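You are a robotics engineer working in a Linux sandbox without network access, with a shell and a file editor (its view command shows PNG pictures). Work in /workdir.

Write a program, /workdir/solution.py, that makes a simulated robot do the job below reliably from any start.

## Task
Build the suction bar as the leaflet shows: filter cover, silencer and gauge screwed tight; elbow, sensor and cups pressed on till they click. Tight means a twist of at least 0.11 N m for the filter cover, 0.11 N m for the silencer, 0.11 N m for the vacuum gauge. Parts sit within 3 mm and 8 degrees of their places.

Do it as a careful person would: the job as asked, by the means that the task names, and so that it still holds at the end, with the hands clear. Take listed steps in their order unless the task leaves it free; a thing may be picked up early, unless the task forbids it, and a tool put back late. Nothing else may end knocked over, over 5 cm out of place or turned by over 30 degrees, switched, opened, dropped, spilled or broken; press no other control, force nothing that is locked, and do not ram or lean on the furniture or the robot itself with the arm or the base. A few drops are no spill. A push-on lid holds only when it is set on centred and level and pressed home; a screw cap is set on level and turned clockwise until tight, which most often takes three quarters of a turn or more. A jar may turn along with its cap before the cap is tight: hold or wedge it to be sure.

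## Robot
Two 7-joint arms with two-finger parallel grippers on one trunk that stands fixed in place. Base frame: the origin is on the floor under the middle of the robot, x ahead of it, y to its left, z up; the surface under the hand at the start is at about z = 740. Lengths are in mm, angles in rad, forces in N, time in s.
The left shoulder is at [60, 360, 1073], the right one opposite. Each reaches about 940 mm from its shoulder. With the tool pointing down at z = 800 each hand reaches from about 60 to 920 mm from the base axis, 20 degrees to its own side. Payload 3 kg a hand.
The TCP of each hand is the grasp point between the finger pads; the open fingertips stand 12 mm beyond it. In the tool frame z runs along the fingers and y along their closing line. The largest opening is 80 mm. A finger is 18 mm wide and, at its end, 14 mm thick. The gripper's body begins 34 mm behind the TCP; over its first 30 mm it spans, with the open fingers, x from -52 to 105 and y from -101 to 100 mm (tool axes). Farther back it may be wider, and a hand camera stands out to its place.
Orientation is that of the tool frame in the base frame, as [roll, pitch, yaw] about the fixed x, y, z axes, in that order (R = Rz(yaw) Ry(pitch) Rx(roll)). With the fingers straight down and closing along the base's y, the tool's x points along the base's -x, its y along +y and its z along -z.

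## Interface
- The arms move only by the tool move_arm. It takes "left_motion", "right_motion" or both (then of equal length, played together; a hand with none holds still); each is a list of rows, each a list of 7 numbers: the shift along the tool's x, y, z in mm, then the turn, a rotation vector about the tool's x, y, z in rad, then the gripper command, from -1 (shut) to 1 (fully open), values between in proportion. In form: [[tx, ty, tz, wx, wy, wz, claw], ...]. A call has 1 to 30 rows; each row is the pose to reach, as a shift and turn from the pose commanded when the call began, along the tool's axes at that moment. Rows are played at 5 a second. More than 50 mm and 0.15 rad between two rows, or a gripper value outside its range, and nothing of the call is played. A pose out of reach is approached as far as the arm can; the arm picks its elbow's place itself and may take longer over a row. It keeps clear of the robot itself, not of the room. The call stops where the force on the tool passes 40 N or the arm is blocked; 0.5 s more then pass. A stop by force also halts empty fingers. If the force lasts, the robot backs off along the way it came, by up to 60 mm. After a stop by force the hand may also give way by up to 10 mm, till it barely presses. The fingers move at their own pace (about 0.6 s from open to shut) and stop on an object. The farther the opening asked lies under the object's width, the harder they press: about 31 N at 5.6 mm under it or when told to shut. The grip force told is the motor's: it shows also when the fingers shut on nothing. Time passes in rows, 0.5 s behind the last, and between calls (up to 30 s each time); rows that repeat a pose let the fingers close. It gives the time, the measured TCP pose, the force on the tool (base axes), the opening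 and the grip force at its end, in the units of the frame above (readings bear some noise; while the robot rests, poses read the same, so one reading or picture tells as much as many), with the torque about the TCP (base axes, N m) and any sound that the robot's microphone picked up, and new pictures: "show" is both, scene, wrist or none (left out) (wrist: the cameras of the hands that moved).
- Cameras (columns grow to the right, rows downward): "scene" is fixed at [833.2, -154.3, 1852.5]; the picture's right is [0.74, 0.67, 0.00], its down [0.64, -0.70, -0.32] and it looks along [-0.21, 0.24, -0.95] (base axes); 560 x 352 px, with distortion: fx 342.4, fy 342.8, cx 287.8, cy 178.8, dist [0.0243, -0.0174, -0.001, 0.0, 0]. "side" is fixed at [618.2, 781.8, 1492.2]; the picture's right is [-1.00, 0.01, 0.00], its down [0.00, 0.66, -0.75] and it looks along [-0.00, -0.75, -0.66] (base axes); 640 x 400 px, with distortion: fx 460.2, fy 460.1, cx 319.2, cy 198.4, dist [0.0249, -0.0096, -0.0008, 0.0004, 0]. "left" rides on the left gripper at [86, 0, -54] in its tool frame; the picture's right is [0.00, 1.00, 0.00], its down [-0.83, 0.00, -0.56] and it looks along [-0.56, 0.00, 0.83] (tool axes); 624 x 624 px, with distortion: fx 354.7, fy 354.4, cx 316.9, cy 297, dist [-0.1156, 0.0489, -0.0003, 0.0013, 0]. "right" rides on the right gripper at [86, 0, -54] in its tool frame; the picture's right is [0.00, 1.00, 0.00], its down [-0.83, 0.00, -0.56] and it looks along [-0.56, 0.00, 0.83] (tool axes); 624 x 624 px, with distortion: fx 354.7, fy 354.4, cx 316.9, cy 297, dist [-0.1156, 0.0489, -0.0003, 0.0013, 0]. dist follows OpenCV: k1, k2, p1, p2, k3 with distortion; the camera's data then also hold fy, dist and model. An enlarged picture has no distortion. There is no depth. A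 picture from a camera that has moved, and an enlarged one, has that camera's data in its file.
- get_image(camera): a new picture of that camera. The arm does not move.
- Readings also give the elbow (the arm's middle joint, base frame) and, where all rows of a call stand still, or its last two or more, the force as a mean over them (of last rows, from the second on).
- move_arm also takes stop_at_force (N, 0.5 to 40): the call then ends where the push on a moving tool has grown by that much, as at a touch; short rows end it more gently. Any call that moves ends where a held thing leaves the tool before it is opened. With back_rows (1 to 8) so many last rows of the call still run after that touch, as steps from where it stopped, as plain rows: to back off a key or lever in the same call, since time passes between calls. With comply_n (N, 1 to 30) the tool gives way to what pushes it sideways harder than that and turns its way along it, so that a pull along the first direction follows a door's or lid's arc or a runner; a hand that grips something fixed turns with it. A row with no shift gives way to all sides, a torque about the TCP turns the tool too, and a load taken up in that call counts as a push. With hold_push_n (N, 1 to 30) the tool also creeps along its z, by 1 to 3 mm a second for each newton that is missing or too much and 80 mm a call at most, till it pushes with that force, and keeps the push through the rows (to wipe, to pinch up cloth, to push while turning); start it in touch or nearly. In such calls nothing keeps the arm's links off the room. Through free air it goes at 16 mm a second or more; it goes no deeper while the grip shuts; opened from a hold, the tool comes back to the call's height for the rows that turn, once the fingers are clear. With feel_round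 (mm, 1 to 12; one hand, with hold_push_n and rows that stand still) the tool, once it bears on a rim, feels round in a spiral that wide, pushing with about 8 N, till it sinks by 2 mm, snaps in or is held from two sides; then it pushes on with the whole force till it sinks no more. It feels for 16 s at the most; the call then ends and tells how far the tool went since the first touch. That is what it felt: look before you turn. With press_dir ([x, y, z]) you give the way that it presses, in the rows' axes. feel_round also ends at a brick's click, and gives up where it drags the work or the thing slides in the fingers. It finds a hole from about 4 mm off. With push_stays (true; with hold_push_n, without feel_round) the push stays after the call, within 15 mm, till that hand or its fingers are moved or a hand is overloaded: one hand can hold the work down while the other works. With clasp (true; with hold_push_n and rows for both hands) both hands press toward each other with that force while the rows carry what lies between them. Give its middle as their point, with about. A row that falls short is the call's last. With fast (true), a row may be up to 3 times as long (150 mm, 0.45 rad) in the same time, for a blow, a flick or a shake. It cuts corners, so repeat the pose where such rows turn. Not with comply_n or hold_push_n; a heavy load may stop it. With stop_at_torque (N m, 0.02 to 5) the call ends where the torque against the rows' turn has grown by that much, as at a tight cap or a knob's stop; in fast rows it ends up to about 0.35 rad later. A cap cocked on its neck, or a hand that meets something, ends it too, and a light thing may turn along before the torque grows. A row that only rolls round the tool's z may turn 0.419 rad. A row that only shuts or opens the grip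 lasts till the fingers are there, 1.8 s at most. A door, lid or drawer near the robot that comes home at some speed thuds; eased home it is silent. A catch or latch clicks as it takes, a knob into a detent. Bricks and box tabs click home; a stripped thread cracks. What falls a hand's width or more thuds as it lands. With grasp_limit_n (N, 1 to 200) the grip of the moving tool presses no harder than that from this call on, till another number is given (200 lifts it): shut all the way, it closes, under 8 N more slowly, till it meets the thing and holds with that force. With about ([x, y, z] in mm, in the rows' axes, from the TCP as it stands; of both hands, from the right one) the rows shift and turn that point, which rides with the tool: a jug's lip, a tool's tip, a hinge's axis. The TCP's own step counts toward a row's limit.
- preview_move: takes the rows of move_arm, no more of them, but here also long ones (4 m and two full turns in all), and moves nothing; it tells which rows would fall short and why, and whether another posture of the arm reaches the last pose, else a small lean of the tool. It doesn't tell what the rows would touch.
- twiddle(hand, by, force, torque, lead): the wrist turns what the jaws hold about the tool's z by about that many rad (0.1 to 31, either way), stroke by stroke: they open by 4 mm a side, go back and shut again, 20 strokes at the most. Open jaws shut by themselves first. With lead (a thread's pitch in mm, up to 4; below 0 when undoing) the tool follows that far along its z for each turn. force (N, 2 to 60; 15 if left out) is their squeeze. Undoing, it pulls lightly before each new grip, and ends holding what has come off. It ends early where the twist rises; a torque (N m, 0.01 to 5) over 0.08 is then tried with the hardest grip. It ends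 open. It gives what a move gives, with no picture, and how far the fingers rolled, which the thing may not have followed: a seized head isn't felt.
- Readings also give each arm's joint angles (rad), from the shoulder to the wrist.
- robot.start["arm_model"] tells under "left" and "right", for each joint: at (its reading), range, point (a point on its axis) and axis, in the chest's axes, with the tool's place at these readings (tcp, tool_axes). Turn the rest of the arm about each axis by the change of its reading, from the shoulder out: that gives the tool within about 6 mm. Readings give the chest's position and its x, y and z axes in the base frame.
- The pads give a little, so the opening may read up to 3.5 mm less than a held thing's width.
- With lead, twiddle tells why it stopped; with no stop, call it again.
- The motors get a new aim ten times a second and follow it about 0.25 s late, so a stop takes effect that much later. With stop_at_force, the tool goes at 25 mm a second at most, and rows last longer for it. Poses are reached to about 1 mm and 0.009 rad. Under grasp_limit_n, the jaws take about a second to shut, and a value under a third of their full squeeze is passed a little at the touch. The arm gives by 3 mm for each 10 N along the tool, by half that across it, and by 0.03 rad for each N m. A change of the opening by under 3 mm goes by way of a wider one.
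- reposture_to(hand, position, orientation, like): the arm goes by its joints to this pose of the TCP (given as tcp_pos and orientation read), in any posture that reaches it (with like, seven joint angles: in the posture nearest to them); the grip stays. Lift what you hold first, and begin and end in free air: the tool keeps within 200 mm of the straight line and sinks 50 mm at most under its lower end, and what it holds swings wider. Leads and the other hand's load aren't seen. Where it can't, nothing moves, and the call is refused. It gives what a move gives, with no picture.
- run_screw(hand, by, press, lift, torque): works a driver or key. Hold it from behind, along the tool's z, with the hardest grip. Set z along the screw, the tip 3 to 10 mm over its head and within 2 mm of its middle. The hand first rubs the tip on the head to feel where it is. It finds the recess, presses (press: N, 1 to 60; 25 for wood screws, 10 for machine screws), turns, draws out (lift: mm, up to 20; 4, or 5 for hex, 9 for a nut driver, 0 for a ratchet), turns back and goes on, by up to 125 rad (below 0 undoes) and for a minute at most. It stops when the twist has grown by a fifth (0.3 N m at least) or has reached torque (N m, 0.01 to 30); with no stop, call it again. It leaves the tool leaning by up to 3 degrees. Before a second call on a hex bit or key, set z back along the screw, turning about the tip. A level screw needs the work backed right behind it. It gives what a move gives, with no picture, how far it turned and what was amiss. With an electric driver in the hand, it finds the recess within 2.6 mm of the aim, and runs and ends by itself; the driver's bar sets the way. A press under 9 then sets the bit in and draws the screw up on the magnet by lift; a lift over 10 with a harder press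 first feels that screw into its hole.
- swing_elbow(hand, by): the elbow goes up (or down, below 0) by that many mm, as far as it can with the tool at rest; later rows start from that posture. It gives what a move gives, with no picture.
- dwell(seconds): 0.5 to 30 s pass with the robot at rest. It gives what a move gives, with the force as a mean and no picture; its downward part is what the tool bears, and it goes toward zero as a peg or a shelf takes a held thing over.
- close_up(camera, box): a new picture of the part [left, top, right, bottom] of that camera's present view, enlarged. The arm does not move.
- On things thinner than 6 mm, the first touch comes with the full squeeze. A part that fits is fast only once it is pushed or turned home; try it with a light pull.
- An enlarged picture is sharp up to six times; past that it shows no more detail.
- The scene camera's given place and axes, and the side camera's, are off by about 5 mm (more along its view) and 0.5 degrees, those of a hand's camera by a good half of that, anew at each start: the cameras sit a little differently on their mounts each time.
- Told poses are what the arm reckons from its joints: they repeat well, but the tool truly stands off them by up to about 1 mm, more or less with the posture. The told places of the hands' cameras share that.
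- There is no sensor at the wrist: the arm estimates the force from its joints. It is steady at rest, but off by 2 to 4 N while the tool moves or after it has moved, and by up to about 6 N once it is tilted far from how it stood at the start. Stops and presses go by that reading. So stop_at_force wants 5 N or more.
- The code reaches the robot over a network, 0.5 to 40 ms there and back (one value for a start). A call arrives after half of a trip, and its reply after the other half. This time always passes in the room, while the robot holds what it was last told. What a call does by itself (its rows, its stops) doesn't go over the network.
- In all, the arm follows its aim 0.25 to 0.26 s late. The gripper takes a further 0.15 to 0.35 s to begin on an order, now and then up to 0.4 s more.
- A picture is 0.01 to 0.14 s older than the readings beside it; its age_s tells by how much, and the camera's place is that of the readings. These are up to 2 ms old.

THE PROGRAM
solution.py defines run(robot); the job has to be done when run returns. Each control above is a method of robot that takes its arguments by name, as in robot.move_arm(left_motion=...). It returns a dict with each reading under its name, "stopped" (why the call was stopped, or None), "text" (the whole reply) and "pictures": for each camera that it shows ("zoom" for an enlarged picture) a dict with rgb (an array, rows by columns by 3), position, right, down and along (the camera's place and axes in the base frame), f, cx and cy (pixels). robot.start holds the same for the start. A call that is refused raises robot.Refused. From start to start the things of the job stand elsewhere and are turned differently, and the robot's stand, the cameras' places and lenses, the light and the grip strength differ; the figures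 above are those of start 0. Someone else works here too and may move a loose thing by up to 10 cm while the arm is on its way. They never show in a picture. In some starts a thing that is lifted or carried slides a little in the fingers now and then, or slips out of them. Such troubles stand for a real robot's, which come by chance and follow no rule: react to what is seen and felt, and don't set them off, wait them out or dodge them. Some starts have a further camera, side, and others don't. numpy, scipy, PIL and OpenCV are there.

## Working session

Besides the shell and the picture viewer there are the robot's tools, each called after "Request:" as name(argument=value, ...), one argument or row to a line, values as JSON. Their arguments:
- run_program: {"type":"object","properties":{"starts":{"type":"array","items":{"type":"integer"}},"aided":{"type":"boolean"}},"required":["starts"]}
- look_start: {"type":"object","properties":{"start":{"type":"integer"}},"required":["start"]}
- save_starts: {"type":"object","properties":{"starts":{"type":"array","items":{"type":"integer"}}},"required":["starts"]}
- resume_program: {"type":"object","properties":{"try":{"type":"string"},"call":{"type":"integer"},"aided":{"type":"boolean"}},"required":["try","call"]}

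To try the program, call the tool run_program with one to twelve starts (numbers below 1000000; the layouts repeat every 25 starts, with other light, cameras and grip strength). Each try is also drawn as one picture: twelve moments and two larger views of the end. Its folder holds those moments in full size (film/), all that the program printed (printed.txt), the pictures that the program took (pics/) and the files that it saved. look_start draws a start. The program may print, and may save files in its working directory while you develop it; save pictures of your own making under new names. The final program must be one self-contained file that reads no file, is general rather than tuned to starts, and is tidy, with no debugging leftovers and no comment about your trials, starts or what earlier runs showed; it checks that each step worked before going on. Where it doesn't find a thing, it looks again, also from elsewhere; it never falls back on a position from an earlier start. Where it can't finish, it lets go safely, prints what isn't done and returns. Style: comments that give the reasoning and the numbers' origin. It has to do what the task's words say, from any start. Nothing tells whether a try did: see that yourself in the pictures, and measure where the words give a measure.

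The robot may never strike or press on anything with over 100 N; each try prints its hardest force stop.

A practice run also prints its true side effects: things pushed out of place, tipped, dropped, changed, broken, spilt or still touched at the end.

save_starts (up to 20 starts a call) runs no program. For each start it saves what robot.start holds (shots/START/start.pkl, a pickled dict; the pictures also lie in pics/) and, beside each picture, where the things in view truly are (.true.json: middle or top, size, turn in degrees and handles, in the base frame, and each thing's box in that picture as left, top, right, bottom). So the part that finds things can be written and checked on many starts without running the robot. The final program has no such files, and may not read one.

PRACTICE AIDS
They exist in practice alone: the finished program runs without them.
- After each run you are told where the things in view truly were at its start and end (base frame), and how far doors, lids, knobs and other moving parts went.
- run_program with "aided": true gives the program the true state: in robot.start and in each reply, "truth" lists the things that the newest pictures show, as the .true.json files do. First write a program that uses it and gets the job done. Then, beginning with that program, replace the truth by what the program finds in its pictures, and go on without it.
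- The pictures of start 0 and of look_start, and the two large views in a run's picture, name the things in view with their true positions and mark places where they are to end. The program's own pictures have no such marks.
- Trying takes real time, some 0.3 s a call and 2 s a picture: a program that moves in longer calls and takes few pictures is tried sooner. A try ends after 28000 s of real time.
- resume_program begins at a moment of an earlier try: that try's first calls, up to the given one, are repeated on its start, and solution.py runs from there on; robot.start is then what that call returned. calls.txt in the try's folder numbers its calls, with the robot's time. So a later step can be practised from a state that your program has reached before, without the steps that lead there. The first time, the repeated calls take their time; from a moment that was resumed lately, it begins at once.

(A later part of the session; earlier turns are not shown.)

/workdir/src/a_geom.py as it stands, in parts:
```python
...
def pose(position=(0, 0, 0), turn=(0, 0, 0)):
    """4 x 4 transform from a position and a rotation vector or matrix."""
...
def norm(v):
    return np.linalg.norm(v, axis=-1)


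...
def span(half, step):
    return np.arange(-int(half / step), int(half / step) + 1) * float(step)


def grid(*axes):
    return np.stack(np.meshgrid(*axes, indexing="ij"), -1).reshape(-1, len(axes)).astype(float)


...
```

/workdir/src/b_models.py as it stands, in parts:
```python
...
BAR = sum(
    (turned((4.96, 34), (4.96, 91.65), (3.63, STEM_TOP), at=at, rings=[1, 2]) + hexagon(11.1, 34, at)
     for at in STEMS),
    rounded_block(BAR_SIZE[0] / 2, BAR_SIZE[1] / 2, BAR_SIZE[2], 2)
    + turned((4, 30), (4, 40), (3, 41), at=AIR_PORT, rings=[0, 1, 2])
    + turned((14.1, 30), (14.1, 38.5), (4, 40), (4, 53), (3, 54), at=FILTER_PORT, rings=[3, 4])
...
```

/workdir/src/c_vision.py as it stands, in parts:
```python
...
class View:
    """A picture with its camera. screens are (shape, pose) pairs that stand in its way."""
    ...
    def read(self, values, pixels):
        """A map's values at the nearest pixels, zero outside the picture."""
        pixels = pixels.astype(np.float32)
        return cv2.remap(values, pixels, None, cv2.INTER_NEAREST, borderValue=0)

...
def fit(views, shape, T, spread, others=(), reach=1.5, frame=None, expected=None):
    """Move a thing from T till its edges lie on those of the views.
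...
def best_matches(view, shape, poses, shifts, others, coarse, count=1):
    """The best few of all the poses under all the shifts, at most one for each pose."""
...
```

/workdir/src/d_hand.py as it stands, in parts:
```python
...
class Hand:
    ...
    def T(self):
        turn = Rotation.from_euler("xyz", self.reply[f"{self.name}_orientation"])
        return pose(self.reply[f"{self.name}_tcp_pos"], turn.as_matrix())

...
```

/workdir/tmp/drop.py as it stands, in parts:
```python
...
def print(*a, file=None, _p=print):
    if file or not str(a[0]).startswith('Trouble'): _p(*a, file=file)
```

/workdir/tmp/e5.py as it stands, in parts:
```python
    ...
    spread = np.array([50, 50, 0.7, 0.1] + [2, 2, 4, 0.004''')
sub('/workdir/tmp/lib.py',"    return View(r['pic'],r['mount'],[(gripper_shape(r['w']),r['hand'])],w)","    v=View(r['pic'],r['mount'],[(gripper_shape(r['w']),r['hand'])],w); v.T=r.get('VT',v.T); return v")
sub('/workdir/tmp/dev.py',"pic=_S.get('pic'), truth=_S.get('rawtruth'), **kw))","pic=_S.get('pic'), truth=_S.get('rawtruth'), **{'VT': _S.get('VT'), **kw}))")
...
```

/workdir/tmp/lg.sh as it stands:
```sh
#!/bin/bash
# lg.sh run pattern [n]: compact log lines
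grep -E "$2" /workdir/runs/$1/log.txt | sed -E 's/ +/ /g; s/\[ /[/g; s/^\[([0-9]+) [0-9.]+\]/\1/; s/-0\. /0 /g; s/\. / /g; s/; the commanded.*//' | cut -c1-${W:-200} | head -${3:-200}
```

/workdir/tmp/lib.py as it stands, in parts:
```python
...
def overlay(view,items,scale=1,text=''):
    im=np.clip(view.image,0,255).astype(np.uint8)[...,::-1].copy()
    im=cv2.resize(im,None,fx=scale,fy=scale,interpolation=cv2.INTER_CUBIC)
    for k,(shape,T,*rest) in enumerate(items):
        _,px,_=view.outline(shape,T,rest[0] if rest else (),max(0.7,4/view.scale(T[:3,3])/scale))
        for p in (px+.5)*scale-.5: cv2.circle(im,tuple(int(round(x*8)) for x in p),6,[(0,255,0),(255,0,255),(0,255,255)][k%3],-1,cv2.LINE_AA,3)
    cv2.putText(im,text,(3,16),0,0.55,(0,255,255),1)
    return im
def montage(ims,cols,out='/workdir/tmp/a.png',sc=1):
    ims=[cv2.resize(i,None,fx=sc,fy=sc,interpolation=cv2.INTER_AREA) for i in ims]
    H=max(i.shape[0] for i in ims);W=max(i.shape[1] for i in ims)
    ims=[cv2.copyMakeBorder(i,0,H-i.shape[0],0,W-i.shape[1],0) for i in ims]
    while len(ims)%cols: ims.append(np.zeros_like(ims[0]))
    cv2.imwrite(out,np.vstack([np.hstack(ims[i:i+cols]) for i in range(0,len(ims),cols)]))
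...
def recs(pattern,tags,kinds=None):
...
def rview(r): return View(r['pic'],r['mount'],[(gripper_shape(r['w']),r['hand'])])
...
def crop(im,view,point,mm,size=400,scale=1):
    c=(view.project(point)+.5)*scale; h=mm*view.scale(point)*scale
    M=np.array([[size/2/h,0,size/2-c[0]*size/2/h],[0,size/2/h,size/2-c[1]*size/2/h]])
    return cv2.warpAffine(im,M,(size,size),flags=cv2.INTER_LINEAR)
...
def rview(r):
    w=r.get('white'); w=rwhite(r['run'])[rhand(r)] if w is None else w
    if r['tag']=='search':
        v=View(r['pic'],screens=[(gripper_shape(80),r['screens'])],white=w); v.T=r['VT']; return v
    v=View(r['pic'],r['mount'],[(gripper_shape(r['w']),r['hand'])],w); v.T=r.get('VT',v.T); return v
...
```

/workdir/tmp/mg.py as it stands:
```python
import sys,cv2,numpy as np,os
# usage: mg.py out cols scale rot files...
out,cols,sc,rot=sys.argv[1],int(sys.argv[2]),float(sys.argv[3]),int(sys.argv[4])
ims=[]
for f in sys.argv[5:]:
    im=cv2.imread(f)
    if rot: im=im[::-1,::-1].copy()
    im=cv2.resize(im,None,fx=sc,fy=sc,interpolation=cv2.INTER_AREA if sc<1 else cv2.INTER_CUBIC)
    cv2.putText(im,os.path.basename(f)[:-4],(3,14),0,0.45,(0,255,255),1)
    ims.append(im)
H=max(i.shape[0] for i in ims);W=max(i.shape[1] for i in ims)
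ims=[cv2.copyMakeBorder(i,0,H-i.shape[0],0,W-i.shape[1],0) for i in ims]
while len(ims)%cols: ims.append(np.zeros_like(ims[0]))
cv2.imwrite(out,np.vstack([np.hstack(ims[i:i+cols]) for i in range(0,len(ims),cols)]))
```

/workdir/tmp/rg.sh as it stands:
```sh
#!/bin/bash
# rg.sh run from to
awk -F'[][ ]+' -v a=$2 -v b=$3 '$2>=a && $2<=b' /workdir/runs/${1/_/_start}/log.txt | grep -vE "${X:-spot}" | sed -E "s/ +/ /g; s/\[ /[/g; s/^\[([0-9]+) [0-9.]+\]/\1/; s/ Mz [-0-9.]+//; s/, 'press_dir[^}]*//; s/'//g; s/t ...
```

```bash
cd /workdir && ls runs | tail -12; ls runs/025_start37* ; tail -n 25 runs/025_start37*/log.txt | cut -c1-260; tail -n 5 runs/025_start37*/printed.txt | cut -c1-300; tail -3 runs/025_start37*/calls.txt | cut -c1-300
```

```text
023_start31
024_start28
025_start32
025_start33
025_start34
025_start35
025_start36
025_start37
025_start39
025_start40
025_start42
025_start43
calls.txt
film
film.png
log.txt
o022_search_spring.jpg
o023_search_spring.jpg
o025_reloc_spring.jpg
o032_held_spring.jpg
o038_seated_spring.jpg
o040_reloc_spring.jpg
o047_held_spring.jpg
o053_seated_spring.jpg
o055_reloc_spring.jpg
o062_held_spring.jpg
o068_seated_spring.jpg
o070_reloc_spring.jpg
o078_held_spring.jpg
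o084_seated_spring.jpg
o086_reloc_bush.jpg
o097_search_bush.jpg
o099_reloc_bush.jpg
o106_held_bush.jpg
o112_seated_bush.jpg
o114_reloc_bush.jpg
o121_held_bush.jpg
o127_seated_bush.jpg
o129_reloc_bush.jpg
o136_held_bush.jpg
o142_seated_bush.jpg
o144_reloc_bush.jpg
o151_held_bush.jpg
o157_seated_bush.jpg
o159_reloc_filter.jpg
o169_seated_filter.jpg
o171_seated_filter.jpg
o173_search_filter.jpg
o175_search_filter.jpg
o177_search_filter.jpg
o179_search_filter.jpg
o181_search_filter.jpg
o183_search_filter.jpg
o185_search_filter.jpg
o187_search_filter.jpg
o189_search_filter.jpg
o191_reloc_cartridge.jpg
o201_seated_cartridge.jpg
o203_reloc_silencer.jpg
o214_search_silencer.jpg
o216_reloc_silencer.jpg
o223_held_silencer.jpg
o248_seated_silencer.jpg
o252_reloc_gauge.jpg
o259_held_gauge.jpg
o303_seated_gauge.jpg
o305_reloc_sensor.jpg
o312_held_sensor.jpg
o320_seated_sensor.jpg
o323_reloc_elbow.jpg
o330_held_elbow.jpg
o338_seated_elbow.jpg
o341_reloc_cup.jpg
pics
printed.txt
solution.py
[326  552.6]      mv l 1 [646.7 230.5 773.6] yaw -0.10 F [-0.7  0.2  0.1] Mz 0.14 w 27.4 27.4   
[327  553.6]      mv l 2 [646.1 231.6 798.8] yaw -0.10 F [-0.4  1.  -1.2] Mz 0.11 w 27.4 27.4   
[328  556.1]      mv l 10 [785.6 205.7 816.8] yaw 0.00 F [-0.7 -0.8  0.4] Mz 0.14 w 27.4 26.8   
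[329  556.1]   LBAR q 0.83 [-0.   0.2 -0.1 -0.  -0.1 -0. ]
[330  556.1]   HELD elbow tool d [ 0.3  0.  -0.2] swing 0.2 q 0.95 1s TRUE d [1.  1.3 0.1] tilt 0 vs 0
[331  558.2]      mv l 1 [786.3 206.8 810.7] yaw 0.01 F [-0.7 -0.7  0.2] Mz -0.05 w 27.4 26.8   
[332  560.4]      mv l 8 [785.8 206.3 798.6] yaw 0.01 F [-1.6  0.1 -0.5] Mz -0.04 w 27.4 27.0 {'stop_at_force': 10.0}  
[333  561.9]      mv l 5 [786.2 206.1 795.6] yaw 0.01 F [-5.5  0.8  9.8] Mz 0.02 w 27.4 27.0 {'stop_at_force': 14.0}  HEARD snap
[333  561.9]   SET foot-home [-0.1  0.2  0.3] [-179.5   -0.1]
[334  562.6]      mv l 1 [786.2 206.1 795.6] yaw 0.01 F [-2.   0.1  6.8] Mz -0.06 w 27.4 26.1   
[335  563.9]      mv l 1 [786.3 206.  794.7] yaw 0.01 F [-1.8 -0.9  4.4] Mz 0.12 w 27.8 4.0 {'grasp_limit_n': 3}  
[336  565.7]      mv l 1 [786.3 206.  794.6] yaw 0.01 F [-1.4 -0.1 -0.2] Mz 0.12 w 34.9 0.0 {'grasp_limit_n': 200}  
[337  566.9]      mv l 3 [785.5 206.5 835.1] yaw 0.01 F [-1.4 -0.5  0.3] Mz -0.04 w 34.9 0.0   
[338  566.9]   SEATED elbow True q 0.84 [-0.2 -0.3  0.5] tilt 0.1 yaw 0.3 TRUE d [0.7 0.1 0.6] tilt 0 vs 0
[338  566.9] == SEAT 15 cup
[338  566.9]   PLAN right cost 0.9 [ 682.8 -318.3  779.6] [ 20. -16.] w 52 uplean -16
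[339  571.1]      mv l 12 [559.2 480.6 983.8] yaw 0.45 F [-1.   0.9 -0.6] Mz 0.09 w 34.9 0.1   
[340  573.6]      mv r 10 [ 682.4 -318.7  833.3] yaw -2.79 F [-1.7  0.3 -0.6] Mz -0.1 w 65.9 0.1   
[341  573.6]    spot cup 0.2s 0.86 [ 682.6 -317.4  747.5] s0
[341  573.6]   RELOC cup 0.86 [ 682.6 -317.4  765. ] [-0.2  0.9  0.9 -0.   0.1 -0.8] TRUE d [-0.6 -0.6  0. ] tilt 0 vs 0
[342  575.1]      mv r 3 [ 681.6 -317.8  804.5] yaw -2.79 F [-1.3  1.  -0.9] Mz 0.03 w 65.9 0.0   
[343  576.5]      mv r 1 [ 681.6 -318.   784.2] yaw -2.79 F [-0.2  1.  -0.3] Mz 0.04 w 65.9 0.1 {'stop_at_force': 10.0}  
[344  578.1]      mv r 1 [ 681.4 -317.8  784.3] yaw -2.79 F [-0.6  0.9 -2.3] Mz -0.03 w 50.2 26.3   
[345  579.1]      mv r 2 [ 682. -318.  809.] yaw -2.79 F [-0.8  1.  -2.4] Mz -0.09 w 50.2 26.6   
[346  582.0]      mv r 12 [833.1 -85.7 877.7] yaw -2.44 F [-0.2  0.4 -0.5] Mz 0.03 w 50.0 27.0   
345 579.1 s move_arm
346 582.0 s move_arm
347 582.0 s get_image
```

```bash
cd /workdir && ls runs/025_start37/pics | tail -4; cat runs/025_start37/printed.txt | head; ls -la runs/025_start3[2-6]/rec.pkl; du -sh runs; df -h /workdir | tail -1; free -m
cat > tmp/t_mem.py <<'E'
exec(open('/workdir/tmp/lib.py').read())
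import tracemalloc,resource
R=recs('025_start36',['held'],['cup'])
r=R[0]; print(r['n'])
f=sorted(glob.glob('/workdir/runs/025_start37/pics/*_right.png'))[-1]; print(f)
j=json.load(open(f.replace('.png','.json'))); print(j)
E
python tmp/t_mem.py
```

```text
380_zoom.json
380_zoom.png
386_right.json
386_right.png
-rw-r--r-- 1 agent agent 216916636 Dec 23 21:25 runs/025_start32/rec.pkl
-rw-r--r-- 1 agent agent 178250526 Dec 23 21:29 runs/025_start33/rec.pkl
-rw-r--r-- 1 agent agent 177080277 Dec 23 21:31 runs/025_start34/rec.pkl
-rw-r--r-- 1 agent agent 435949763 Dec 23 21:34 runs/025_start35/rec.pkl
-rw-r--r-- 1 agent agent 131422089 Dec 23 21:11 runs/025_start36/rec.pkl
5.1G	runs
/dev/vda        252G  6.6G   75G   9% /
               total        used        free      shared  buff/cache   available
Mem:            3984         291        3764          13         106        3693
Swap:              0           0           0
542
/workdir/runs/025_start37/pics/386_right.png
{'position': [757.7, -148.6, 905.7], 'right': [-0.6426, 0.7662, -0.002], 'down': [0.4921, 0.4147, 0.7655], 'along': [0.5873, 0.4909, -0.6435], 'f': 354.7, 'cx': 316.9, 'cy': 297.0, 'fy': 354.4, 'dist': [-0.1156, 0.0489, -0.0003, 0.0013, 0], 'model': 'radial', 'age_s': 0.05}
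```

```bash
cd /workdir && cat > tmp/t_mem.py <<'E'
exec(open('/workdir/tmp/lib.py').read())
import tracemalloc,resource
f=sorted(glob.glob('/workdir/runs/025_start37/pics/*_right.png'))[-1]
j=json.load(open(f.replace('.png','.json'))); j['rgb']=cv2.imread(f)[...,::-1]
v=View(j); bar=pose((810,50,740))
tracemalloc.start(); t=time.time()
[T]=best_matches(v,BAR,[bar],grid(*[span(4,.6)]*3),[],0.4)
print(T[:3,3],time.time()-t,tracemalloc.get_traced_memory()[1]/1e6,'MB')
tracemalloc.reset_peak()
print(fit([v],BAR,T,(1,1,1,.005,.005,.005),[],1.5,pose((833,-85,877)),bar)[1],tracemalloc.get_traced_memory()[1]/1e6)
print(resource.getrusage(0).ru_maxrss/1e3)
E
python tmp/t_mem.py; ls -la --time-style=full-iso runs/025_start*/log.txt; dmesg 2>/dev/null | tail -5
```

```text
[811.2  51.8 737.6] 0.3076653480529785 166.53989 MB
0.6280965167811752 4.895868
294.628
-rw-r--r-- 1 agent agent  85826 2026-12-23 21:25:15.392789663 +0000 runs/025_start32/log.txt
-rw-r--r-- 1 agent agent  95251 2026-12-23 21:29:44.704777568 +0000 runs/025_start33/log.txt
-rw-r--r-- 1 agent agent  89955 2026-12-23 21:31:43.652772226 +0000 runs/025_start34/log.txt
-rw-r--r-- 1 agent agent 112002 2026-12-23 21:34:51.328763798 +0000 runs/025_start35/log.txt
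-rw-r--r-- 1 agent agent  81343 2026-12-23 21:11:02.192827979 +0000 runs/025_start36/log.txt
-rw-r--r-- 1 agent agent  43756 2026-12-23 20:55:58.032868584 +0000 runs/025_start37/log.txt
-rw-r--r-- 1 agent agent  69390 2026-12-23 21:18:30.096807864 +0000 runs/025_start39/log.txt
-rw-r--r-- 1 agent agent  86768 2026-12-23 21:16:01.100141582 +0000 runs/025_start40/log.txt
-rw-r--r-- 1 agent agent  96084 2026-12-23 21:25:33.756788838 +0000 runs/025_start42/log.txt
-rw-r--r-- 1 agent agent  77890 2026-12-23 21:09:17.904832662 +0000 runs/025_start43/log.txt
```

```bash
cd /workdir && for s in 32 33 34 35 36; do echo "--- $s"; W=170 tmp/lg.sh 025_start$s 'DROP|GAVE UP|TROUBLE|Trace' 60 | grep -v "dropped on purpose" ; done
```

```text
--- 32
76 DROP spring at [832.3 -84 872.6] [767.0, -49.0, 778.0] t90
223 GAVE UP 3 the spring is nowhere to be seen
293 DROP ejector cartridge at [756.8 34.6 878.5] [736.0, 23.0, 746.0] t90
310 TROUBLE it is no longer where it was
316 TROUBLE the left hand has no room to take it
322 TROUBLE the left hand has no room to take it
328 TROUBLE the left hand has no room to take it
334 TROUBLE the left hand has no room to take it
362 DROP filter cover at [691.2 64.3 885.3]
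431 DROP silencer at [766.8 24.7 881.3]
496 DROP gauge at [713.8 -94.2 877.2]
594 DROP elbow at [785.4 206.3 874.8] [916.0, 293.0, 747.0] t90
--- 33
50 DROP spring at [710.2 382.9 873.8]
93 DROP spring at [823.6 47 872.4]
100 TROUBLE it is no longer where it was
162 DROP bush at [823.9 46.5 864.4]
186 TROUBLE the hand touched something on its way down
197 TROUBLE the hand touched something on its way down
209 TROUBLE the hand touched something on its way down
220 TROUBLE the hand touched something on its way down
234 TROUBLE the hand touched something on its way down
246 TROUBLE the hand touched something on its way down
258 TROUBLE the hand touched something on its way down
271 TROUBLE the hand touched something on its way down
283 TROUBLE the hand touched something on its way down
295 TROUBLE the hand touched something on its way down
297 GAVE UP 7 the bush could not be fitted
309 DROP filter at [711.4 150.1 868.7] [612.0, 193.0, 750.0] t90
354 DROP filter cover at [789.1 131.5 851.9]
420 DROP silencer at [718.5 -2.6 880.7]
468 DROP gauge at [754 -51.1 879.1]
481 TROUBLE it is no longer where it was
501 TROUBLE it is no longer where it was
509 TROUBLE it is no longer where it was
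529 TROUBLE it is no longer where it was
546 TROUBLE it is not in the fingers, which are 0 mm apart
565 TROUBLE it is no longer where it was
585 TROUBLE it is no longer where it was
595 TROUBLE the hand touched something on its way down
613 TROUBLE it is no longer where it was
615 GAVE UP 12 the gauge could not be fitted
659 DROP cup at [778.1 -146.7 882.8]
--- 34
32 DROP spring at [668.1 421.5 873.6]
90 TROUBLE it has moved too far in the fingers
121 DROP bush at [834.7 186.4 864.9] [810.0, 177.0, 779.0] t180
212 DROP ejector cartridge at [708.5 59.6 879.4]
294 DROP silencer at [743.3 19.7 880.6]
342 DROP gauge at [756.1 -42.7 877.2]
354 TROUBLE it is no longer where it was
374 TROUBLE no hand can take it where it lies
377 TROUBLE no hand can take it where it lies
390 TROUBLE it is no longer where it was
403 TROUBLE it is no longer where it was
546 DROP cup at [823 -128.4 882.6] [918.0, -181.0, 757.0] t64
555 TROUBLE no hand can take it where it lies
557 TROUBLE no hand can take it where it lies
559 TROUBLE no hand can take it where it lies
561 TROUBLE no hand can take it where it lies
563 TROUBLE no hand can take it where it lies
565 TROUBLE no hand can take it where it lies
567 TROUBLE no hand can take it where it lies
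569 TROUBLE no hand can take it where it lies
571 TROUBLE no hand can take it where it lies
571 GAVE UP 15 the cup could not be fitted
580 DROP cup at [806.7 -108 882.5] [817.0, -212.0, 765.0] t64 [918.0, -180.0, 757.0] t64
585 TROUBLE no hand can take it where it lies
587 TROUBLE no hand can take it where it lies
589 TROUBLE no hand can take it where it lies
591 TROUBLE no hand can take it where it lies
593 TROUBLE no hand can take it where it lies
595 TROUBLE no hand can take it where it lies
597 TROUBLE no hand can take it where it lies
599 TROUBLE no hand can take it where it lies
601 TROUBLE no hand can take it where it lies
601 GAVE UP 16 the cup could not be fitted
633 DROP cup at [791.2 -198.7 907.4] [837.0, -209.0, 765.0] t66 [918.0, -180.0, 757.0] t64 [870.0, -242.0, 765.0] t65
641 TROUBLE the hand touched something on its way down
--- 35
47 DROP spring at [810.4 357.8 874.1] [832.0, 359.0, 756.0] t90
85 DROP spring at [832.8 4.9 874.2] [834.0, 95.0, 789.0] t180 [907.0, 134.0, 748.0] t90
114 TROUBLE no hand can take it where it lies
116 TROUBLE no hand can take it where it lies
118 TROUBLE no hand can take it where it lies
120 TROUBLE no hand can take it where it lies
122 TROUBLE no hand can take it where it lies
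124 TROUBLE no hand can take it where it lies
126 TROUBLE no hand can take it where it lies
128 TROUBLE no hand can take it where it lies
130 TROUBLE no hand can take it where it lies
130 GAVE UP 2 the spring could not be fitted
154 DROP bush at [764.2 306.9 864.7]
228 DROP ejector cartridge at [718.9 47.9 876.6] [725.0, 29.0, 746.0] t90
346 DROP silencer at [709 13.6 880.2]
473 DROP sensor at [788.4 -100.5 881.1]
552 TROUBLE the left hand did not get to its place (stopped in row 8 (left hand): the held thing left the tool
612 GAVE UP 13 the sensor could not be fitted
639 DROP cup at [684 -216.8 883 ] [622.0, -253.0, 762.0] t80
764 GAVE UP 15 the cup is nowhere to be seen
770 TROUBLE it is not in the fingers, which are 0 mm apart
798 TROUBLE it does not go onto its seat
936 GAVE UP 17 the cup is nowhere to be seen
945 TROUBLE the right hand did not get to its place (out of reach)
1090 GAVE UP 18 the cup is nowhere to be seen
--- 36
61 DROP spring at [830 89.7 874.1]
86 TROUBLE the hand touched something on its way down
115 TROUBLE the left hand did not get to its place (stopped in row 8 (left hand): the held thing left the tool
149 DROP bush at [832.7 95.5 859.1]
161 DROP bush at [808.2 212.9 864.2]
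220 DROP ejector cartridge at [636.7 37.8 879.3] [618.0, 7.0, 754.0] t90
315 DROP silencer at [694.2 10.2 879.3]
420 GAVE UP 11 the silencer could not be fitted
482 DROP sensor at [633.1 -131.4 881.8]
533 DROP cup at [834.8 -85.9 879 ]
557 DROP cup at [833.3 4 906.9] [847.0, -24.0, 787.0] t64
565 TROUBLE no hand can take it where it lies
568 TROUBLE no hand can take it where it lies
570 TROUBLE no hand can take it where it lies
572 TROUBLE no hand can take it where it lies
574 TROUBLE no hand can take it where it lies
577 TROUBLE no hand can take it where it lies
579 TROUBLE no hand can take it where it lies
581 TROUBLE no hand can take it where it lies
583 TROUBLE no hand can take it where it lies
583 GAVE UP 16 the cup could not be fitted
610 DROP cup at [706.2 -48.5 907.4] [847.0, -24.0, 787.0] t64
```

```bash
cd /workdir && for s in 37 39 40 42 43; do echo "--- $s"; W=150 tmp/lg.sh 025_start$s 'DROP|GAVE UP|TROUBLE|Trace|DOWN' 100 | grep -v "dropped on purpose" | awk '{k=$0; sub(/^[0-9]+ /,"",k); if(k==p){n++} else {if(n)print "   x"n+1; n=0; print}; p=k}' ; done
```

```text
--- 37
93 DROP bush at [672.5 352 864.3]
166 DROP filter at [787.9 132.6 869.8]
173 TROUBLE no hand can take it where it lies
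   x9
189 GAVE UP 8 the filter could not be fitted
198 DROP ejector cartridge at [788.2 50.3 831.9]
210 DROP silencer at [621.9 -13.6 879.3]
--- 39
32 DROP spring at [833.6 185.8 872.8] [717.0, 262.0, 748.0] t90
170 GAVE UP 0 the spring is nowhere to be seen
285 DROP ejector cartridge at [667.4 57.9 877.9] [986.0, -107.0, 6.0] t90
432 GAVE UP 9 the ejector cartridge is nowhere to be seen
445 DOWN [601.1 1.2 760.8] s0 [-199.9 -0.1]
585 TROUBLE it has moved too far in the fingers
590 DOWN [724.3 7.9 755 ] s0 [-0.1 -21.6]
651 DROP cup at [817 -198.5 906.8] [853.0, -174.0, 757.0] t63
655 TROUBLE no hand can take it where it lies
   x5
667 TROUBLE the right hand has no room to take it
671 TROUBLE no hand can take it where it lies
   x3
675 GAVE UP 17 the cup could not be fitted
--- 40
32 DROP spring at [834.3 186.1 869.9]
59 DROP spring at [839.2 133 872.5]
89 DOWN [712.7 13 754.9] s0 [0.2 -15.4]
115 DROP bush at [833.2 185.8 864.3] [937.0, 264.0, 750.0] t90
140 DOWN [611.8 -9.6 751.1] s90 [-180.1 35.9]
147 TROUBLE there is no place to set it down
164 DOWN [714.1 2.6 749.8] s90 [-0.2 0 ]
175 DOWN [721.5 2.3 745.8] s90 [0.3 -0.1]
184 TROUBLE the left hand did not get to its place (stopped in row 8 (left hand): the held thing left the tool
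202 DOWN [602 -10.1 749.5] s90 [179.8 12 ]
209 TROUBLE it is not in the fingers, which are 12 mm apart
224 DOWN [714.1 1.1 749.3] s90 [-0.2 -16 ]
235 DOWN [714.9 4.9 749.2] s90 [0.2 0.2]
235 GAVE UP 4 the bush could not be fitted
272 TROUBLE it is not in the fingers, which are 0 mm apart
283 TROUBLE the left hand did not get to its place (stopped in row 8 (left hand): the held thing left the tool
297 TROUBLE as it sits in the fingers, it cannot be brought to its seat
302 DOWN [615.7 -13.8 749.1] s90 [-20.1 -26.1]
328 DROP filter at [788.1 132.1 824.6]
340 DROP ejector cartridge at [788.1 50.1 831.2] [694.0, 48.0, 746.0] t90
348 TROUBLE no hand can take it where it lies
   x9
364 GAVE UP 9 the ejector cartridge could not be fitted
431 DROP gauge at [725 -79.9 876.9]
497 DROP sensor at [756.8 -122.3 880.7]
508 TROUBLE it is not in the fingers, which are 0 mm apart
518 TROUBLE the hand touched something on its way down
   x8
600 GAVE UP 13 the sensor could not be fitted
--- 42
66 DROP spring at [832.7 5.5 874.1]
129 DROP bush at [832.5 95.9 859.7]
207 DROP filter cover at [787.8 132.3 852 ]
273 DROP silencer at [657.9 -23.4 879.9]
289 DOWN [708.4 3.3 759 ] s0 [40.1 0 ]
294 TROUBLE it is no longer where it was
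310 DOWN [707.6 2.9 756.6] s180 [0 -0.1]
321 DOWN [708.5 1.1 758.1] s0 [0 -0.1]
370 DROP gauge at [706.2 -66.6 878.7]
386 DOWN [706.1 8.3 759 ] s90 [-20 -22.1]
397 DOWN [696.1 7.8 758.9] s90 [0.4 0.1]
408 DOWN [696.8 7.5 758.9] s90 [-0.1 0 ]
419 DOWN [695.9 8.2 758.7] s90 [-0.2 0.1]
430 DOWN [695.8 7.8 758.8] s90 [-0.2 0.2]
441 DOWN [696.7 7.6 758.8] s90 [-0.2 -0.3]
452 DOWN [696.8 8.4 759 ] s90 [0.3 0 ]
463 DOWN [695.7 7.7 758.8] s90 [0 -0.1]
474 DOWN [696 8.3 758.9] s90 [0 -0.1]
474 GAVE UP 12 the gauge could not be fitted
499 TROUBLE the right hand did not get to its place (stopped in row 1 (right hand): the force on the tool passed its limit at 57 N (the readings are f
516 TROUBLE the left hand did not get to its place (stopped in row 1 (left hand): the force on the tool passed its limit at 40 N (the readings are fro
521 DOWN [587.3 1 757 ] s7 [-160.2 39.7]
567 DROP cup at [782.5 -192.9 882.8] [811.0, -208.0, 765.0] t64
697 GAVE UP 15 the cup is nowhere to be seen
724 DROP cup at [832.1 93.5 906.6] [813.0, -215.0, 765.0] t65 [917.0, 37.0, 757.0] t63
734 TROUBLE no hand can take it where it lies
   x9
750 GAVE UP 17 the cup could not be fitted
760 TROUBLE it is not in the fingers, which are 46 mm apart
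800 TROUBLE the right hand did not get to its place (stopped in row 1 (right hand): the held thing left the tool
806 TROUBLE no hand can take it where it lies
   x8
821 GAVE UP 18 the cup could not be fitted
--- 43
107 DROP bush at [801.9 311.9 864.9]
165 DROP filter at [619.1 206.8 870.9]
194 DROP ejector cartridge at [672.3 78.6 879.1] [646.0, 62.0, 754.0] t90
209 DOWN [714.2 2.4 745.8] s90 [0.1 0.2]
222 DOWN [708.3 2.1 745.1] s90 [-0.3 0 ]
234 DOWN [708.9 2 746.3] s90 [0 0.1]
245 DOWN [707.6 2.6 745.9] s90 [0.2 -0.2]
257 DOWN [709 1.8 744.9] s90 [-0.2 -0.2]
268 DOWN [709.4 2.1 744.6] s90 [-0.2 -0.2]
279 DOWN [708.5 1.7 744.5] s90 [-0.2 0 ]
291 DOWN [708.8 1.7 746.3] s90 [-0.1 -0.2]
302 DOWN [709.2 2 746.7] s90 [0 -0.1]
302 GAVE UP 9 the ejector cartridge could not be fitted
311 DROP filter cover at [788.3 131.8 852.1]
378 DROP gauge at [714.4 -32.7 878.3]
445 DROP sensor at [680.7 -94.8 878.9]
547 DOWN [713.8 1.5 767.9] s0 [140.1 -0.2]
550 TROUBLE it is no longer where it was
558 TROUBLE the hand touched something on its way down
573 DOWN [705.8 -2 758.8] s63 [20.4 -15.9]
575 TROUBLE it is no longer where it was
   x6
607 GAVE UP 18 the cup could not be fitted
```

```bash
cd /workdir && for f in runs/0*/log.txt; do grep -H -B1 "mv .*held thing left" $f | sed -E 's/ +/ /g; s/runs\///; s/log.txt//' | cut -c1-150; done; ls runs | sed 's/_start/ /' | awk '{a[$1]=a[$1]" "$2} END{for(k in a)print k,a[k]}' | sort
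```

```text
011_start1/-[140 278.3] mv l 2 [890.2 322. 789.7] yaw 0.17 F [ 1.5 -2.6 -3. ] Mz 0.14 w 19.2 25.1 
011_start1/:[141 281.4] mv l 15 [838.7 -37.8 860.8] yaw -0.60 F [ 1.1 -4.8 -1.2] Mz 0.14 w 0.0 19.7 STOP stopped in row 14 (left hand): the held thing
023_start27/-[ 95 175.3] mv l 2 [649.6 344.2 789. ] yaw -0.18 F [-0.4 -1.2 -0.6] Mz -0.2 w 19.2 39.9 
023_start27/:[ 96 177.1] mv l 11 [705.5 295. 863.6] yaw -0.23 F [ 0.3 -2.4 -2. ] Mz 0.1 w 0.0 27.4 STOP the held thing left the tool 
--
023_start27/-[360 617.5] mv r 2 [ 713. -126.6 804.3] yaw -3.04 F [-2.9 -1.5 -1.9] Mz -0.26 w 29.1 40.2 
023_start27/:[361 619.4] mv r 8 [789.9 -99.4 881.1] yaw -3.13 F [-0.1 -0.2 -1.2] Mz -0.13 w 0.0 30.7 STOP the held thing left the tool 
025_start35/-[551 1090.8] HELD sensor tool d [-0.2 -0.1 -0. ] swing 0.3 q 0.92 1s 
025_start35/:[552 1093.6] mv l 9 [709. 3.1 866.2] yaw 2.80 F [ 0.9 0.7 -1.3] Mz 0.1 w 0.0 23.1 STOP the held thing left the tool 
025_start36/-[114 225.2] mv l 2 [711.9 377.6 790.1] yaw 1.91 F [-1. -0.8 -0.1] Mz 0.04 w 19.0 35.5 
025_start36/:[115 227.2] mv l 11 [774.4 276.7 864.5] yaw 1.82 F [ 0.3 -3.9 0.4] Mz 0.15 w 0.0 28.0 STOP the held thing left the tool 
025_start40/-[183 334.9] HELD bush tool d [-2.4 -1.4 1.6] swing -10.9 q 0.80 0s TRUE d [-2.6 0.8 2.5] tilt 90 vs 90
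025_start40/:[184 337.3] mv l 25 [ 712.6 1.9 1020.7] yaw -3.14 F [-1.4 1.1 1.9] Mz -0.09 w 0.0 30.4 STOP the held thing left the tool 
--
025_start40/-[282 513.5] mv l 2 [869.1 320.5 790.2] yaw -0.00 F [ 0. -0.6 -1.7] Mz -0.09 w 18.5 39.0 
025_start40/:[283 515.5] mv l 15 [858.9 202.4 865.2] yaw -0.15 F [ 0.1 -1.1 -1.1] Mz 0.15 w 0.0 30.6 STOP the held thing left the tool 
025_start42/-[799 1643.8] mv r 15 [710.9 9.9 805.1] yaw 0.35 F [-4.9 6. 19.3] Mz -0.37 w 49.1 18.4 
025_start42/:[800 1645.0] mv r 1 [710.7 2.5 783.6] yaw 0.36 F [-3.4 5.5 -0.8] Mz -0.52 w 36.0 20.2 STOP the held thing left the tool 
003  0
004  0
005  0
006  0
007  0
008  0
009  0
010  1 13 16 22 5 9
011  1 13 16 22
012  22
013  22
014  22
015  1 13 16 22
016  1
017  1
018  16
019  16
020  16
021  16
022  16
023  25 27 28 29 30 31
024  28
025  32 33 34 35 36 37 39 40 42 43
```

```bash
cd /workdir && X=zzz W=200 tmp/rg.sh 025_43 533 580; python tmp/mg.py tmp/a.png 4 0.5 0 $(ls runs/025_start43/o5[3-7]*.jpg | head -12); ls runs/025_start43/o5[3-7]*.jpg | head -12
```

```text
533 mv r 1 [832.6 92.8 856.6] yaw 0.70 F [4.9 -0.4 4.1] w 50.2 5.4 {grasp_limit_n: 3} 
534 mv r 1 [832.6 92.8 856.5] yaw 0.70 F [2.9 -0.8 -1. ] w 59.1 0.1 {grasp_limit_n: 200} 
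535 mv r 3 [832.2 92.5 896. ] yaw 0.70 F [3.8 -2.9 -0.6] w 59.1 0.0 
536 SEATED cup True q 0.92 [-0.1 -0.9 -0.6] tilt 0.2 TRUE d [-0.8 1. 1.4] tilt 0 vs 0
536 == SEAT 18 cup
536 PLAN right cost 0.7 [790.3 -222.7 779.8] [120. 0.] w 52 uplean 0
537 mv r 18 [790.5 -223.3 833.6] yaw -1.04 F [1. -0.9 1.3] w 66.1 0.1 
538 spot cup 0.2s 0.88 [789. -223.1 746.5] s0
538 RELOC cup 0.88 [789. -223.1 764. ] [-1.3 -0.4 -0.3 -0. 0. -3.1] TRUE d [-0. 1.1 1. ] tilt 0 vs 0
539 mv r 4 [788.7 -222.7 804. ] yaw -1.04 F [1.4 -1. -0.7] w 66.1 0.1 
540 mv r 1 [788.6 -223. 783.1] yaw -1.04 F [1.2 -1. 0.4] w 66.1 0.1 {@force: 10.0} 
541 mv r 1 [788.6 -223. 783.3] yaw -1.04 F [1.8 0.4 0.4] w 49.2 34.0 
542 mv r 2 [788.2 -222.9 808.4] yaw -1.05 F [1.7 -0.6 -0.6] w 49.2 34.1 
543 HELD cup tool d [0.1 0.2 0.1] swing -0.1 q 0.96 1s TRUE d [0.9 1.3 1. ] tilt 0 vs 0
544 mv r 14 [713.6 2.8 794.9] yaw -0.70 F [1.7 -0.7 1.6] w 49.2 33.9 
545 mv r 8 [713.8 1.9 787.3] yaw -0.70 F [2.2 -1.1 0.3] w 49.2 34.1 {@force: 7.0} STOP F 
546 mv r 1 [713.7 1.5 787.1] yaw -0.70 F [2.4 -0.9 -1.1] w 59.3 0.2 {grasp_limit_n: 200} 
547 mv r 3 [713. 0.7 825.7] yaw -0.70 F [1. 1.1 -1.2] w 59.3 0.0 
547 DOWN [713.8 1.5 767.9] s0 [140.1 -0.2]
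547 == SEAT 18 cup
547 PLAN left cost 0.2 [713.8 1.5 783.4] [-20. -8.] w 52 uplean -8
548 mv r 15 [559.8 -480.4 985.6] yaw -1.44 F [-0.1 -0.4 -1. ] w 59.3 0.0 
549 mv l 15 [711.8 1.1 836.4] yaw 2.79 F [-2.6 -0.5 0.9] w 65.9 0.1 
550 spot cup 0.2s
550 RELOC cup 0.16 [713.8 1.5 767.9] [0. 0. 0. -0. 0. -0.] TRUE d [9.2 -1.5 -10.9] tilt 63 vs 0
550 TROUBLE it is no longer where it was
551 mv l 1 [711.8 1.2 836.4] yaw 2.79 F [-2.9 -0.4 1.1] w 65.9 0.0 {grasp_limit_n: 200} 
552 mv l 3 [710.5 0.7 875.4] yaw 2.79 F [-1.1 -0.8 1.8] w 65.9 0.0 
552 SEARCH cup True [713.8 1.5 767.9]
553 mv l 4 [679.8 49.5 939.1] yaw 2.67 F [-2.2 -2.2 1.8] w 80.0 0.1 
554 spot cup 3.6s 0.56 [709.4 -3.6 747.7] s65 0.24 [710.9 -17.3 749.7] s66
554 SEARCHED missing 0 [724.8 0.6 755. ] s65 TRUE d [-1.8 -0.6 2. ] tilt 63 vs 65
554 == SEAT 18 cup
554 PLAN left cost 41.8 [714.7 -2.1 750.2] [15.3 -8. ] w 22 uplean -73
555 mv l 9 [713.4 -2.6 804.2] yaw -2.88 F [-2.6 -0.1 1.9] w 35.7 0.1 
556 spot cup 1.0s 0.49 [709.3 -3.3 749.7] s65
556 RELOC cup 0.49 [724.7 1.1 756.9] [-0. 0.3 1.9 0. -0. 0.7] TRUE d [-1.7 -1.1 0.1] tilt 63 vs 65
557 mv l 1 [713.6 -1.5 808.5] yaw -2.87 F [-1.2 -0.5 1.1] w 35.7 0.1 
558 mv l 2 [714.1 -2.3 775.5] yaw -2.87 F [-1.3 -1.4 1.3] w 37.0 9.0 {@force: 10.0} STOP F 
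558 TROUBLE the hand touched something on its way down
559 mv l 1 [713.9 -1.3 775.2] yaw -2.87 F [-1.2 -1.9 1.1] w 37.0 8.5 {grasp_limit_n: 200} 
560 mv l 3 [713.4 -1.4 815.1] yaw -2.87 F [-1.1 0. 1. ] w 37.0 8.9 
560 SEARCH cup True [724.7 1.1 756.9]
561 mv l 9 [679.8 49.6 940.2] yaw 2.68 F [-1.6 -1.1 1. ] w 80.0 0.1 
562 spot cup 3.3s 0.53 [709.2 -4.1 748.1] s65
562 SEARCHED missing 0 [724.6 0.1 755.3] s65 TRUE d [-1.6 -0.1 1.7] tilt 63 vs 65
562 == SEAT 18 cup
562 PLAN left cost 48.0 [733.8 2.6 761.8] [15.3 -16. ] w 52 uplean -81
563 mv l 9 [732.4 2.9 815.8] yaw -2.88 F [-1.6 0.1 0.5] w 65.9 0.0 
564 spot cup 1.7s 0.47 [709.1 -3.5 749.7] s65
564 RELOC cup 0.47 [724.5 0.7 757. ] [-0.1 0.7 1.6 -0. 0. -0.3] TRUE d [-1.5 -0.7 0. ] tilt 63 vs 65
565 mv l 1 [732.3 3.3 809.9] yaw -2.88 F [-1.7 0.7 1.6] w 65.9 0.1 
566 mv l 1 [732.1 3.1 766.8] yaw -2.88 F [-1.7 -1.2 1.9] w 65.9 0.1 {@force: 10.0} 
567 mv l 1 [732.1 3.1 767.6] yaw -2.88 F [-1.9 -0.8 1.8] w 50.7 33.8 
568 mv l 2 [731.8 3.3 791.6] yaw -2.88 F [-1.9 -0.7 1.4] w 50.7 34.7 
569 HELD cup tool d [-0.5 -0.5 -1. ] swing 2.0 q 0.84 1s TRUE d [-1. 0. 0.4] tilt 63 vs 63
570 mv l 9 [712.5 2.1 783.9] yaw -2.80 F [-2.9 -0.7 -0.2] w 50.7 34.0 
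571 mv l 8 [713.3 1. 767.8] yaw -2.79 F [-3.1 0.6 1.6] w 50.7 34.2 {@force: 7.0} STOP F 
572 mv l 1 [712.8 1.6 767.6] yaw -2.79 F [-2.2 0.9 1.5] w 58.7 0.1 {grasp_limit_n: 200} 
573 mv l 3 [712.5 1.6 807.5] yaw -2.79 F [-1.3 -0.7 0.6] w 58.7 0.0 
573 DOWN [705.8 -2. 758.8] s63 [20.4 -15.9]
573 == SEAT 18 cup
573 PLAN left cost 9.0 [714.5 1.3 765.7] [20.8 0. ] w 52 uplean -63
574 mv l 9 [714.7 1.4 819.6] yaw -2.77 F [-1.1 -0.7 0.8] w 65.7 0.1 
575 spot cup 1.8s 0.26 [689.4 -6.1 749.4] s66
575 RELOC cup 0.26 [705.8 -2. 758.8] [0. 0. 0. 0. -0. 0.] TRUE d [-2.8 0. 4.2] tilt 82 vs 63
575 TROUBLE it is no longer where it was
576 mv l 1 [714.6 1.3 819.4] yaw -2.77 F [-0.9 -0.2 0.6] w 65.7 0.1 {grasp_limit_n: 200} 
577 mv l 3 [714.4 1.6 859.3] yaw -2.77 F [-1.5 -0.6 0.4] w 65.7 0.0 
577 SEARCH cup True [705.8 -2. 758.8]
578 mv l 9 [680.6 49.6 939. ] yaw 2.67 F [-2.1 -0.2 0.7] w 79.8 0.0 
579 spot cup 3.2s 0.43 [694.2 -11.7 750.8] s65 0.21 [680.2 -20.6 748.2] s66
579 SEARCHED missing 0 [707.9 -3.6 758.1] s65 TRUE d [-4.9 1.6 4.9] tilt 82 vs 65
579 == SEAT 18 cup
579 PLAN left cost 11.3 [716.1 1.2 764.5] [30.5 0. ] w 52 uplean -65
580 mv l 11 [715.9 1.1 819.2] yaw -2.61 F [-2.5 -0.1 1.9] w 65.7 0.1 
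runs/025_start43/o536_seated_cup.jpg
runs/025_start43/o538_reloc_cup.jpg
runs/025_start43/o543_held_cup.jpg
runs/025_start43/o550_reloc_cup.jpg
runs/025_start43/o554_search_cup.jpg
runs/025_start43/o556_reloc_cup.jpg
runs/025_start43/o562_search_cup.jpg
runs/025_start43/o564_reloc_cup.jpg
runs/025_start43/o569_held_cup.jpg
runs/025_start43/o575_reloc_cup.jpg
runs/025_start43/o579_search_cup.jpg
```

View /workdir/tmp/a.png

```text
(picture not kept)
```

```bash
cd /workdir && cat > tmp/t_see.py <<'E'
exec(open('/workdir/tmp/lib.py').read())
cases=[('025_start32','spring',(767,-49,778),76,223),('025_start39','spring',(717,262,748),32,170),('025_start35','cup',(622,-253,762),639,764),('025_start42','cup',(811,-208,765),567,697)]
ims=[]
for run,k,p,a,b in cases:
    R=[r for r in recs(run,['search'],[k]) if a<=r['n']<=b]; p=np.array(p,float); n=0
    for r in sorted(R,key=lambda r:norm(r['centre'][:2]-p[:2]))[:4]:
        v=rview(r); im=crop(overlay(v,[]),v,p,45,300)
        cv2.putText(im,f"{r['run']} {r['n']} d{norm(r['centre'][:2]-p[:2]):.0f}",(3,16),0,.5,(0,255,255),1); ims.append(im)
    del R
montage(ims,4)
E
python tmp/t_see.py
```

```text
(no output)
```

View /workdir/tmp/a.png

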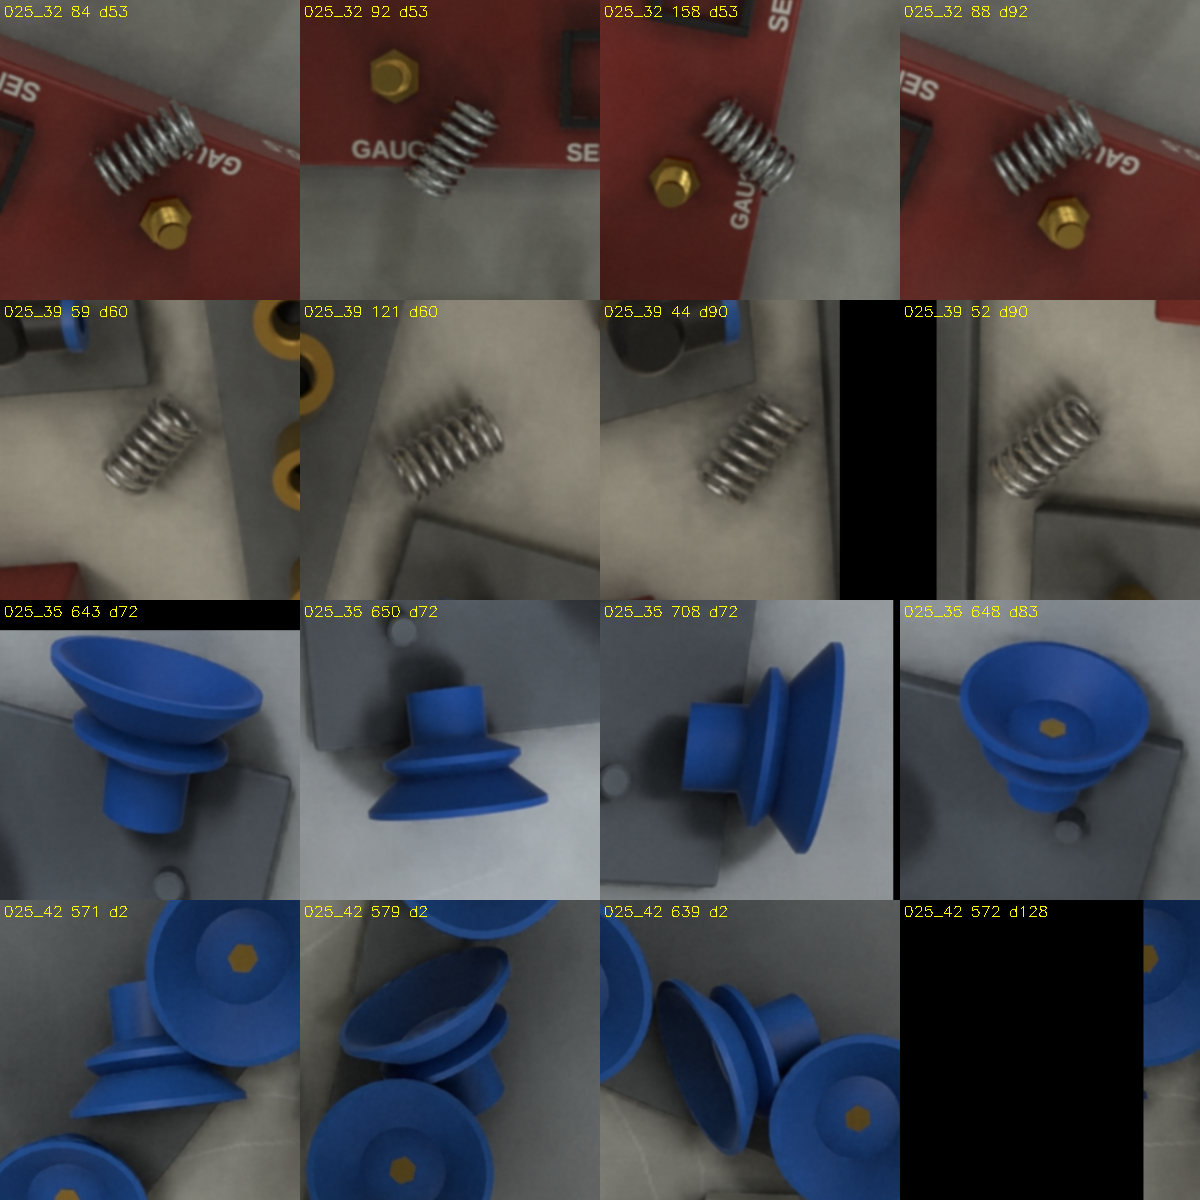

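```bash
cd /workdir && f(){ ls runs/025_start$1/o*.jpg | awk -F/ -v a=$2 -v b=$3 '{n=substr($3,2)+0; if(n>=a&&n<=b)print}' | grep -E "$4" | head -$5; }; L="$(f 33 170 200 reloc 2) $(f 33 470 600 reloc 6) $(f 34 345 410 reloc 4) $(f 37 169 171 seated 2) $(f 40 500 530 reloc 3) $(f 32 300 320 reloc 2) $(f 42 290 296 reloc 1)"; python tmp/mg.py tmp/a.png 5 0.45 0 $L
```

```text
(no output)
```

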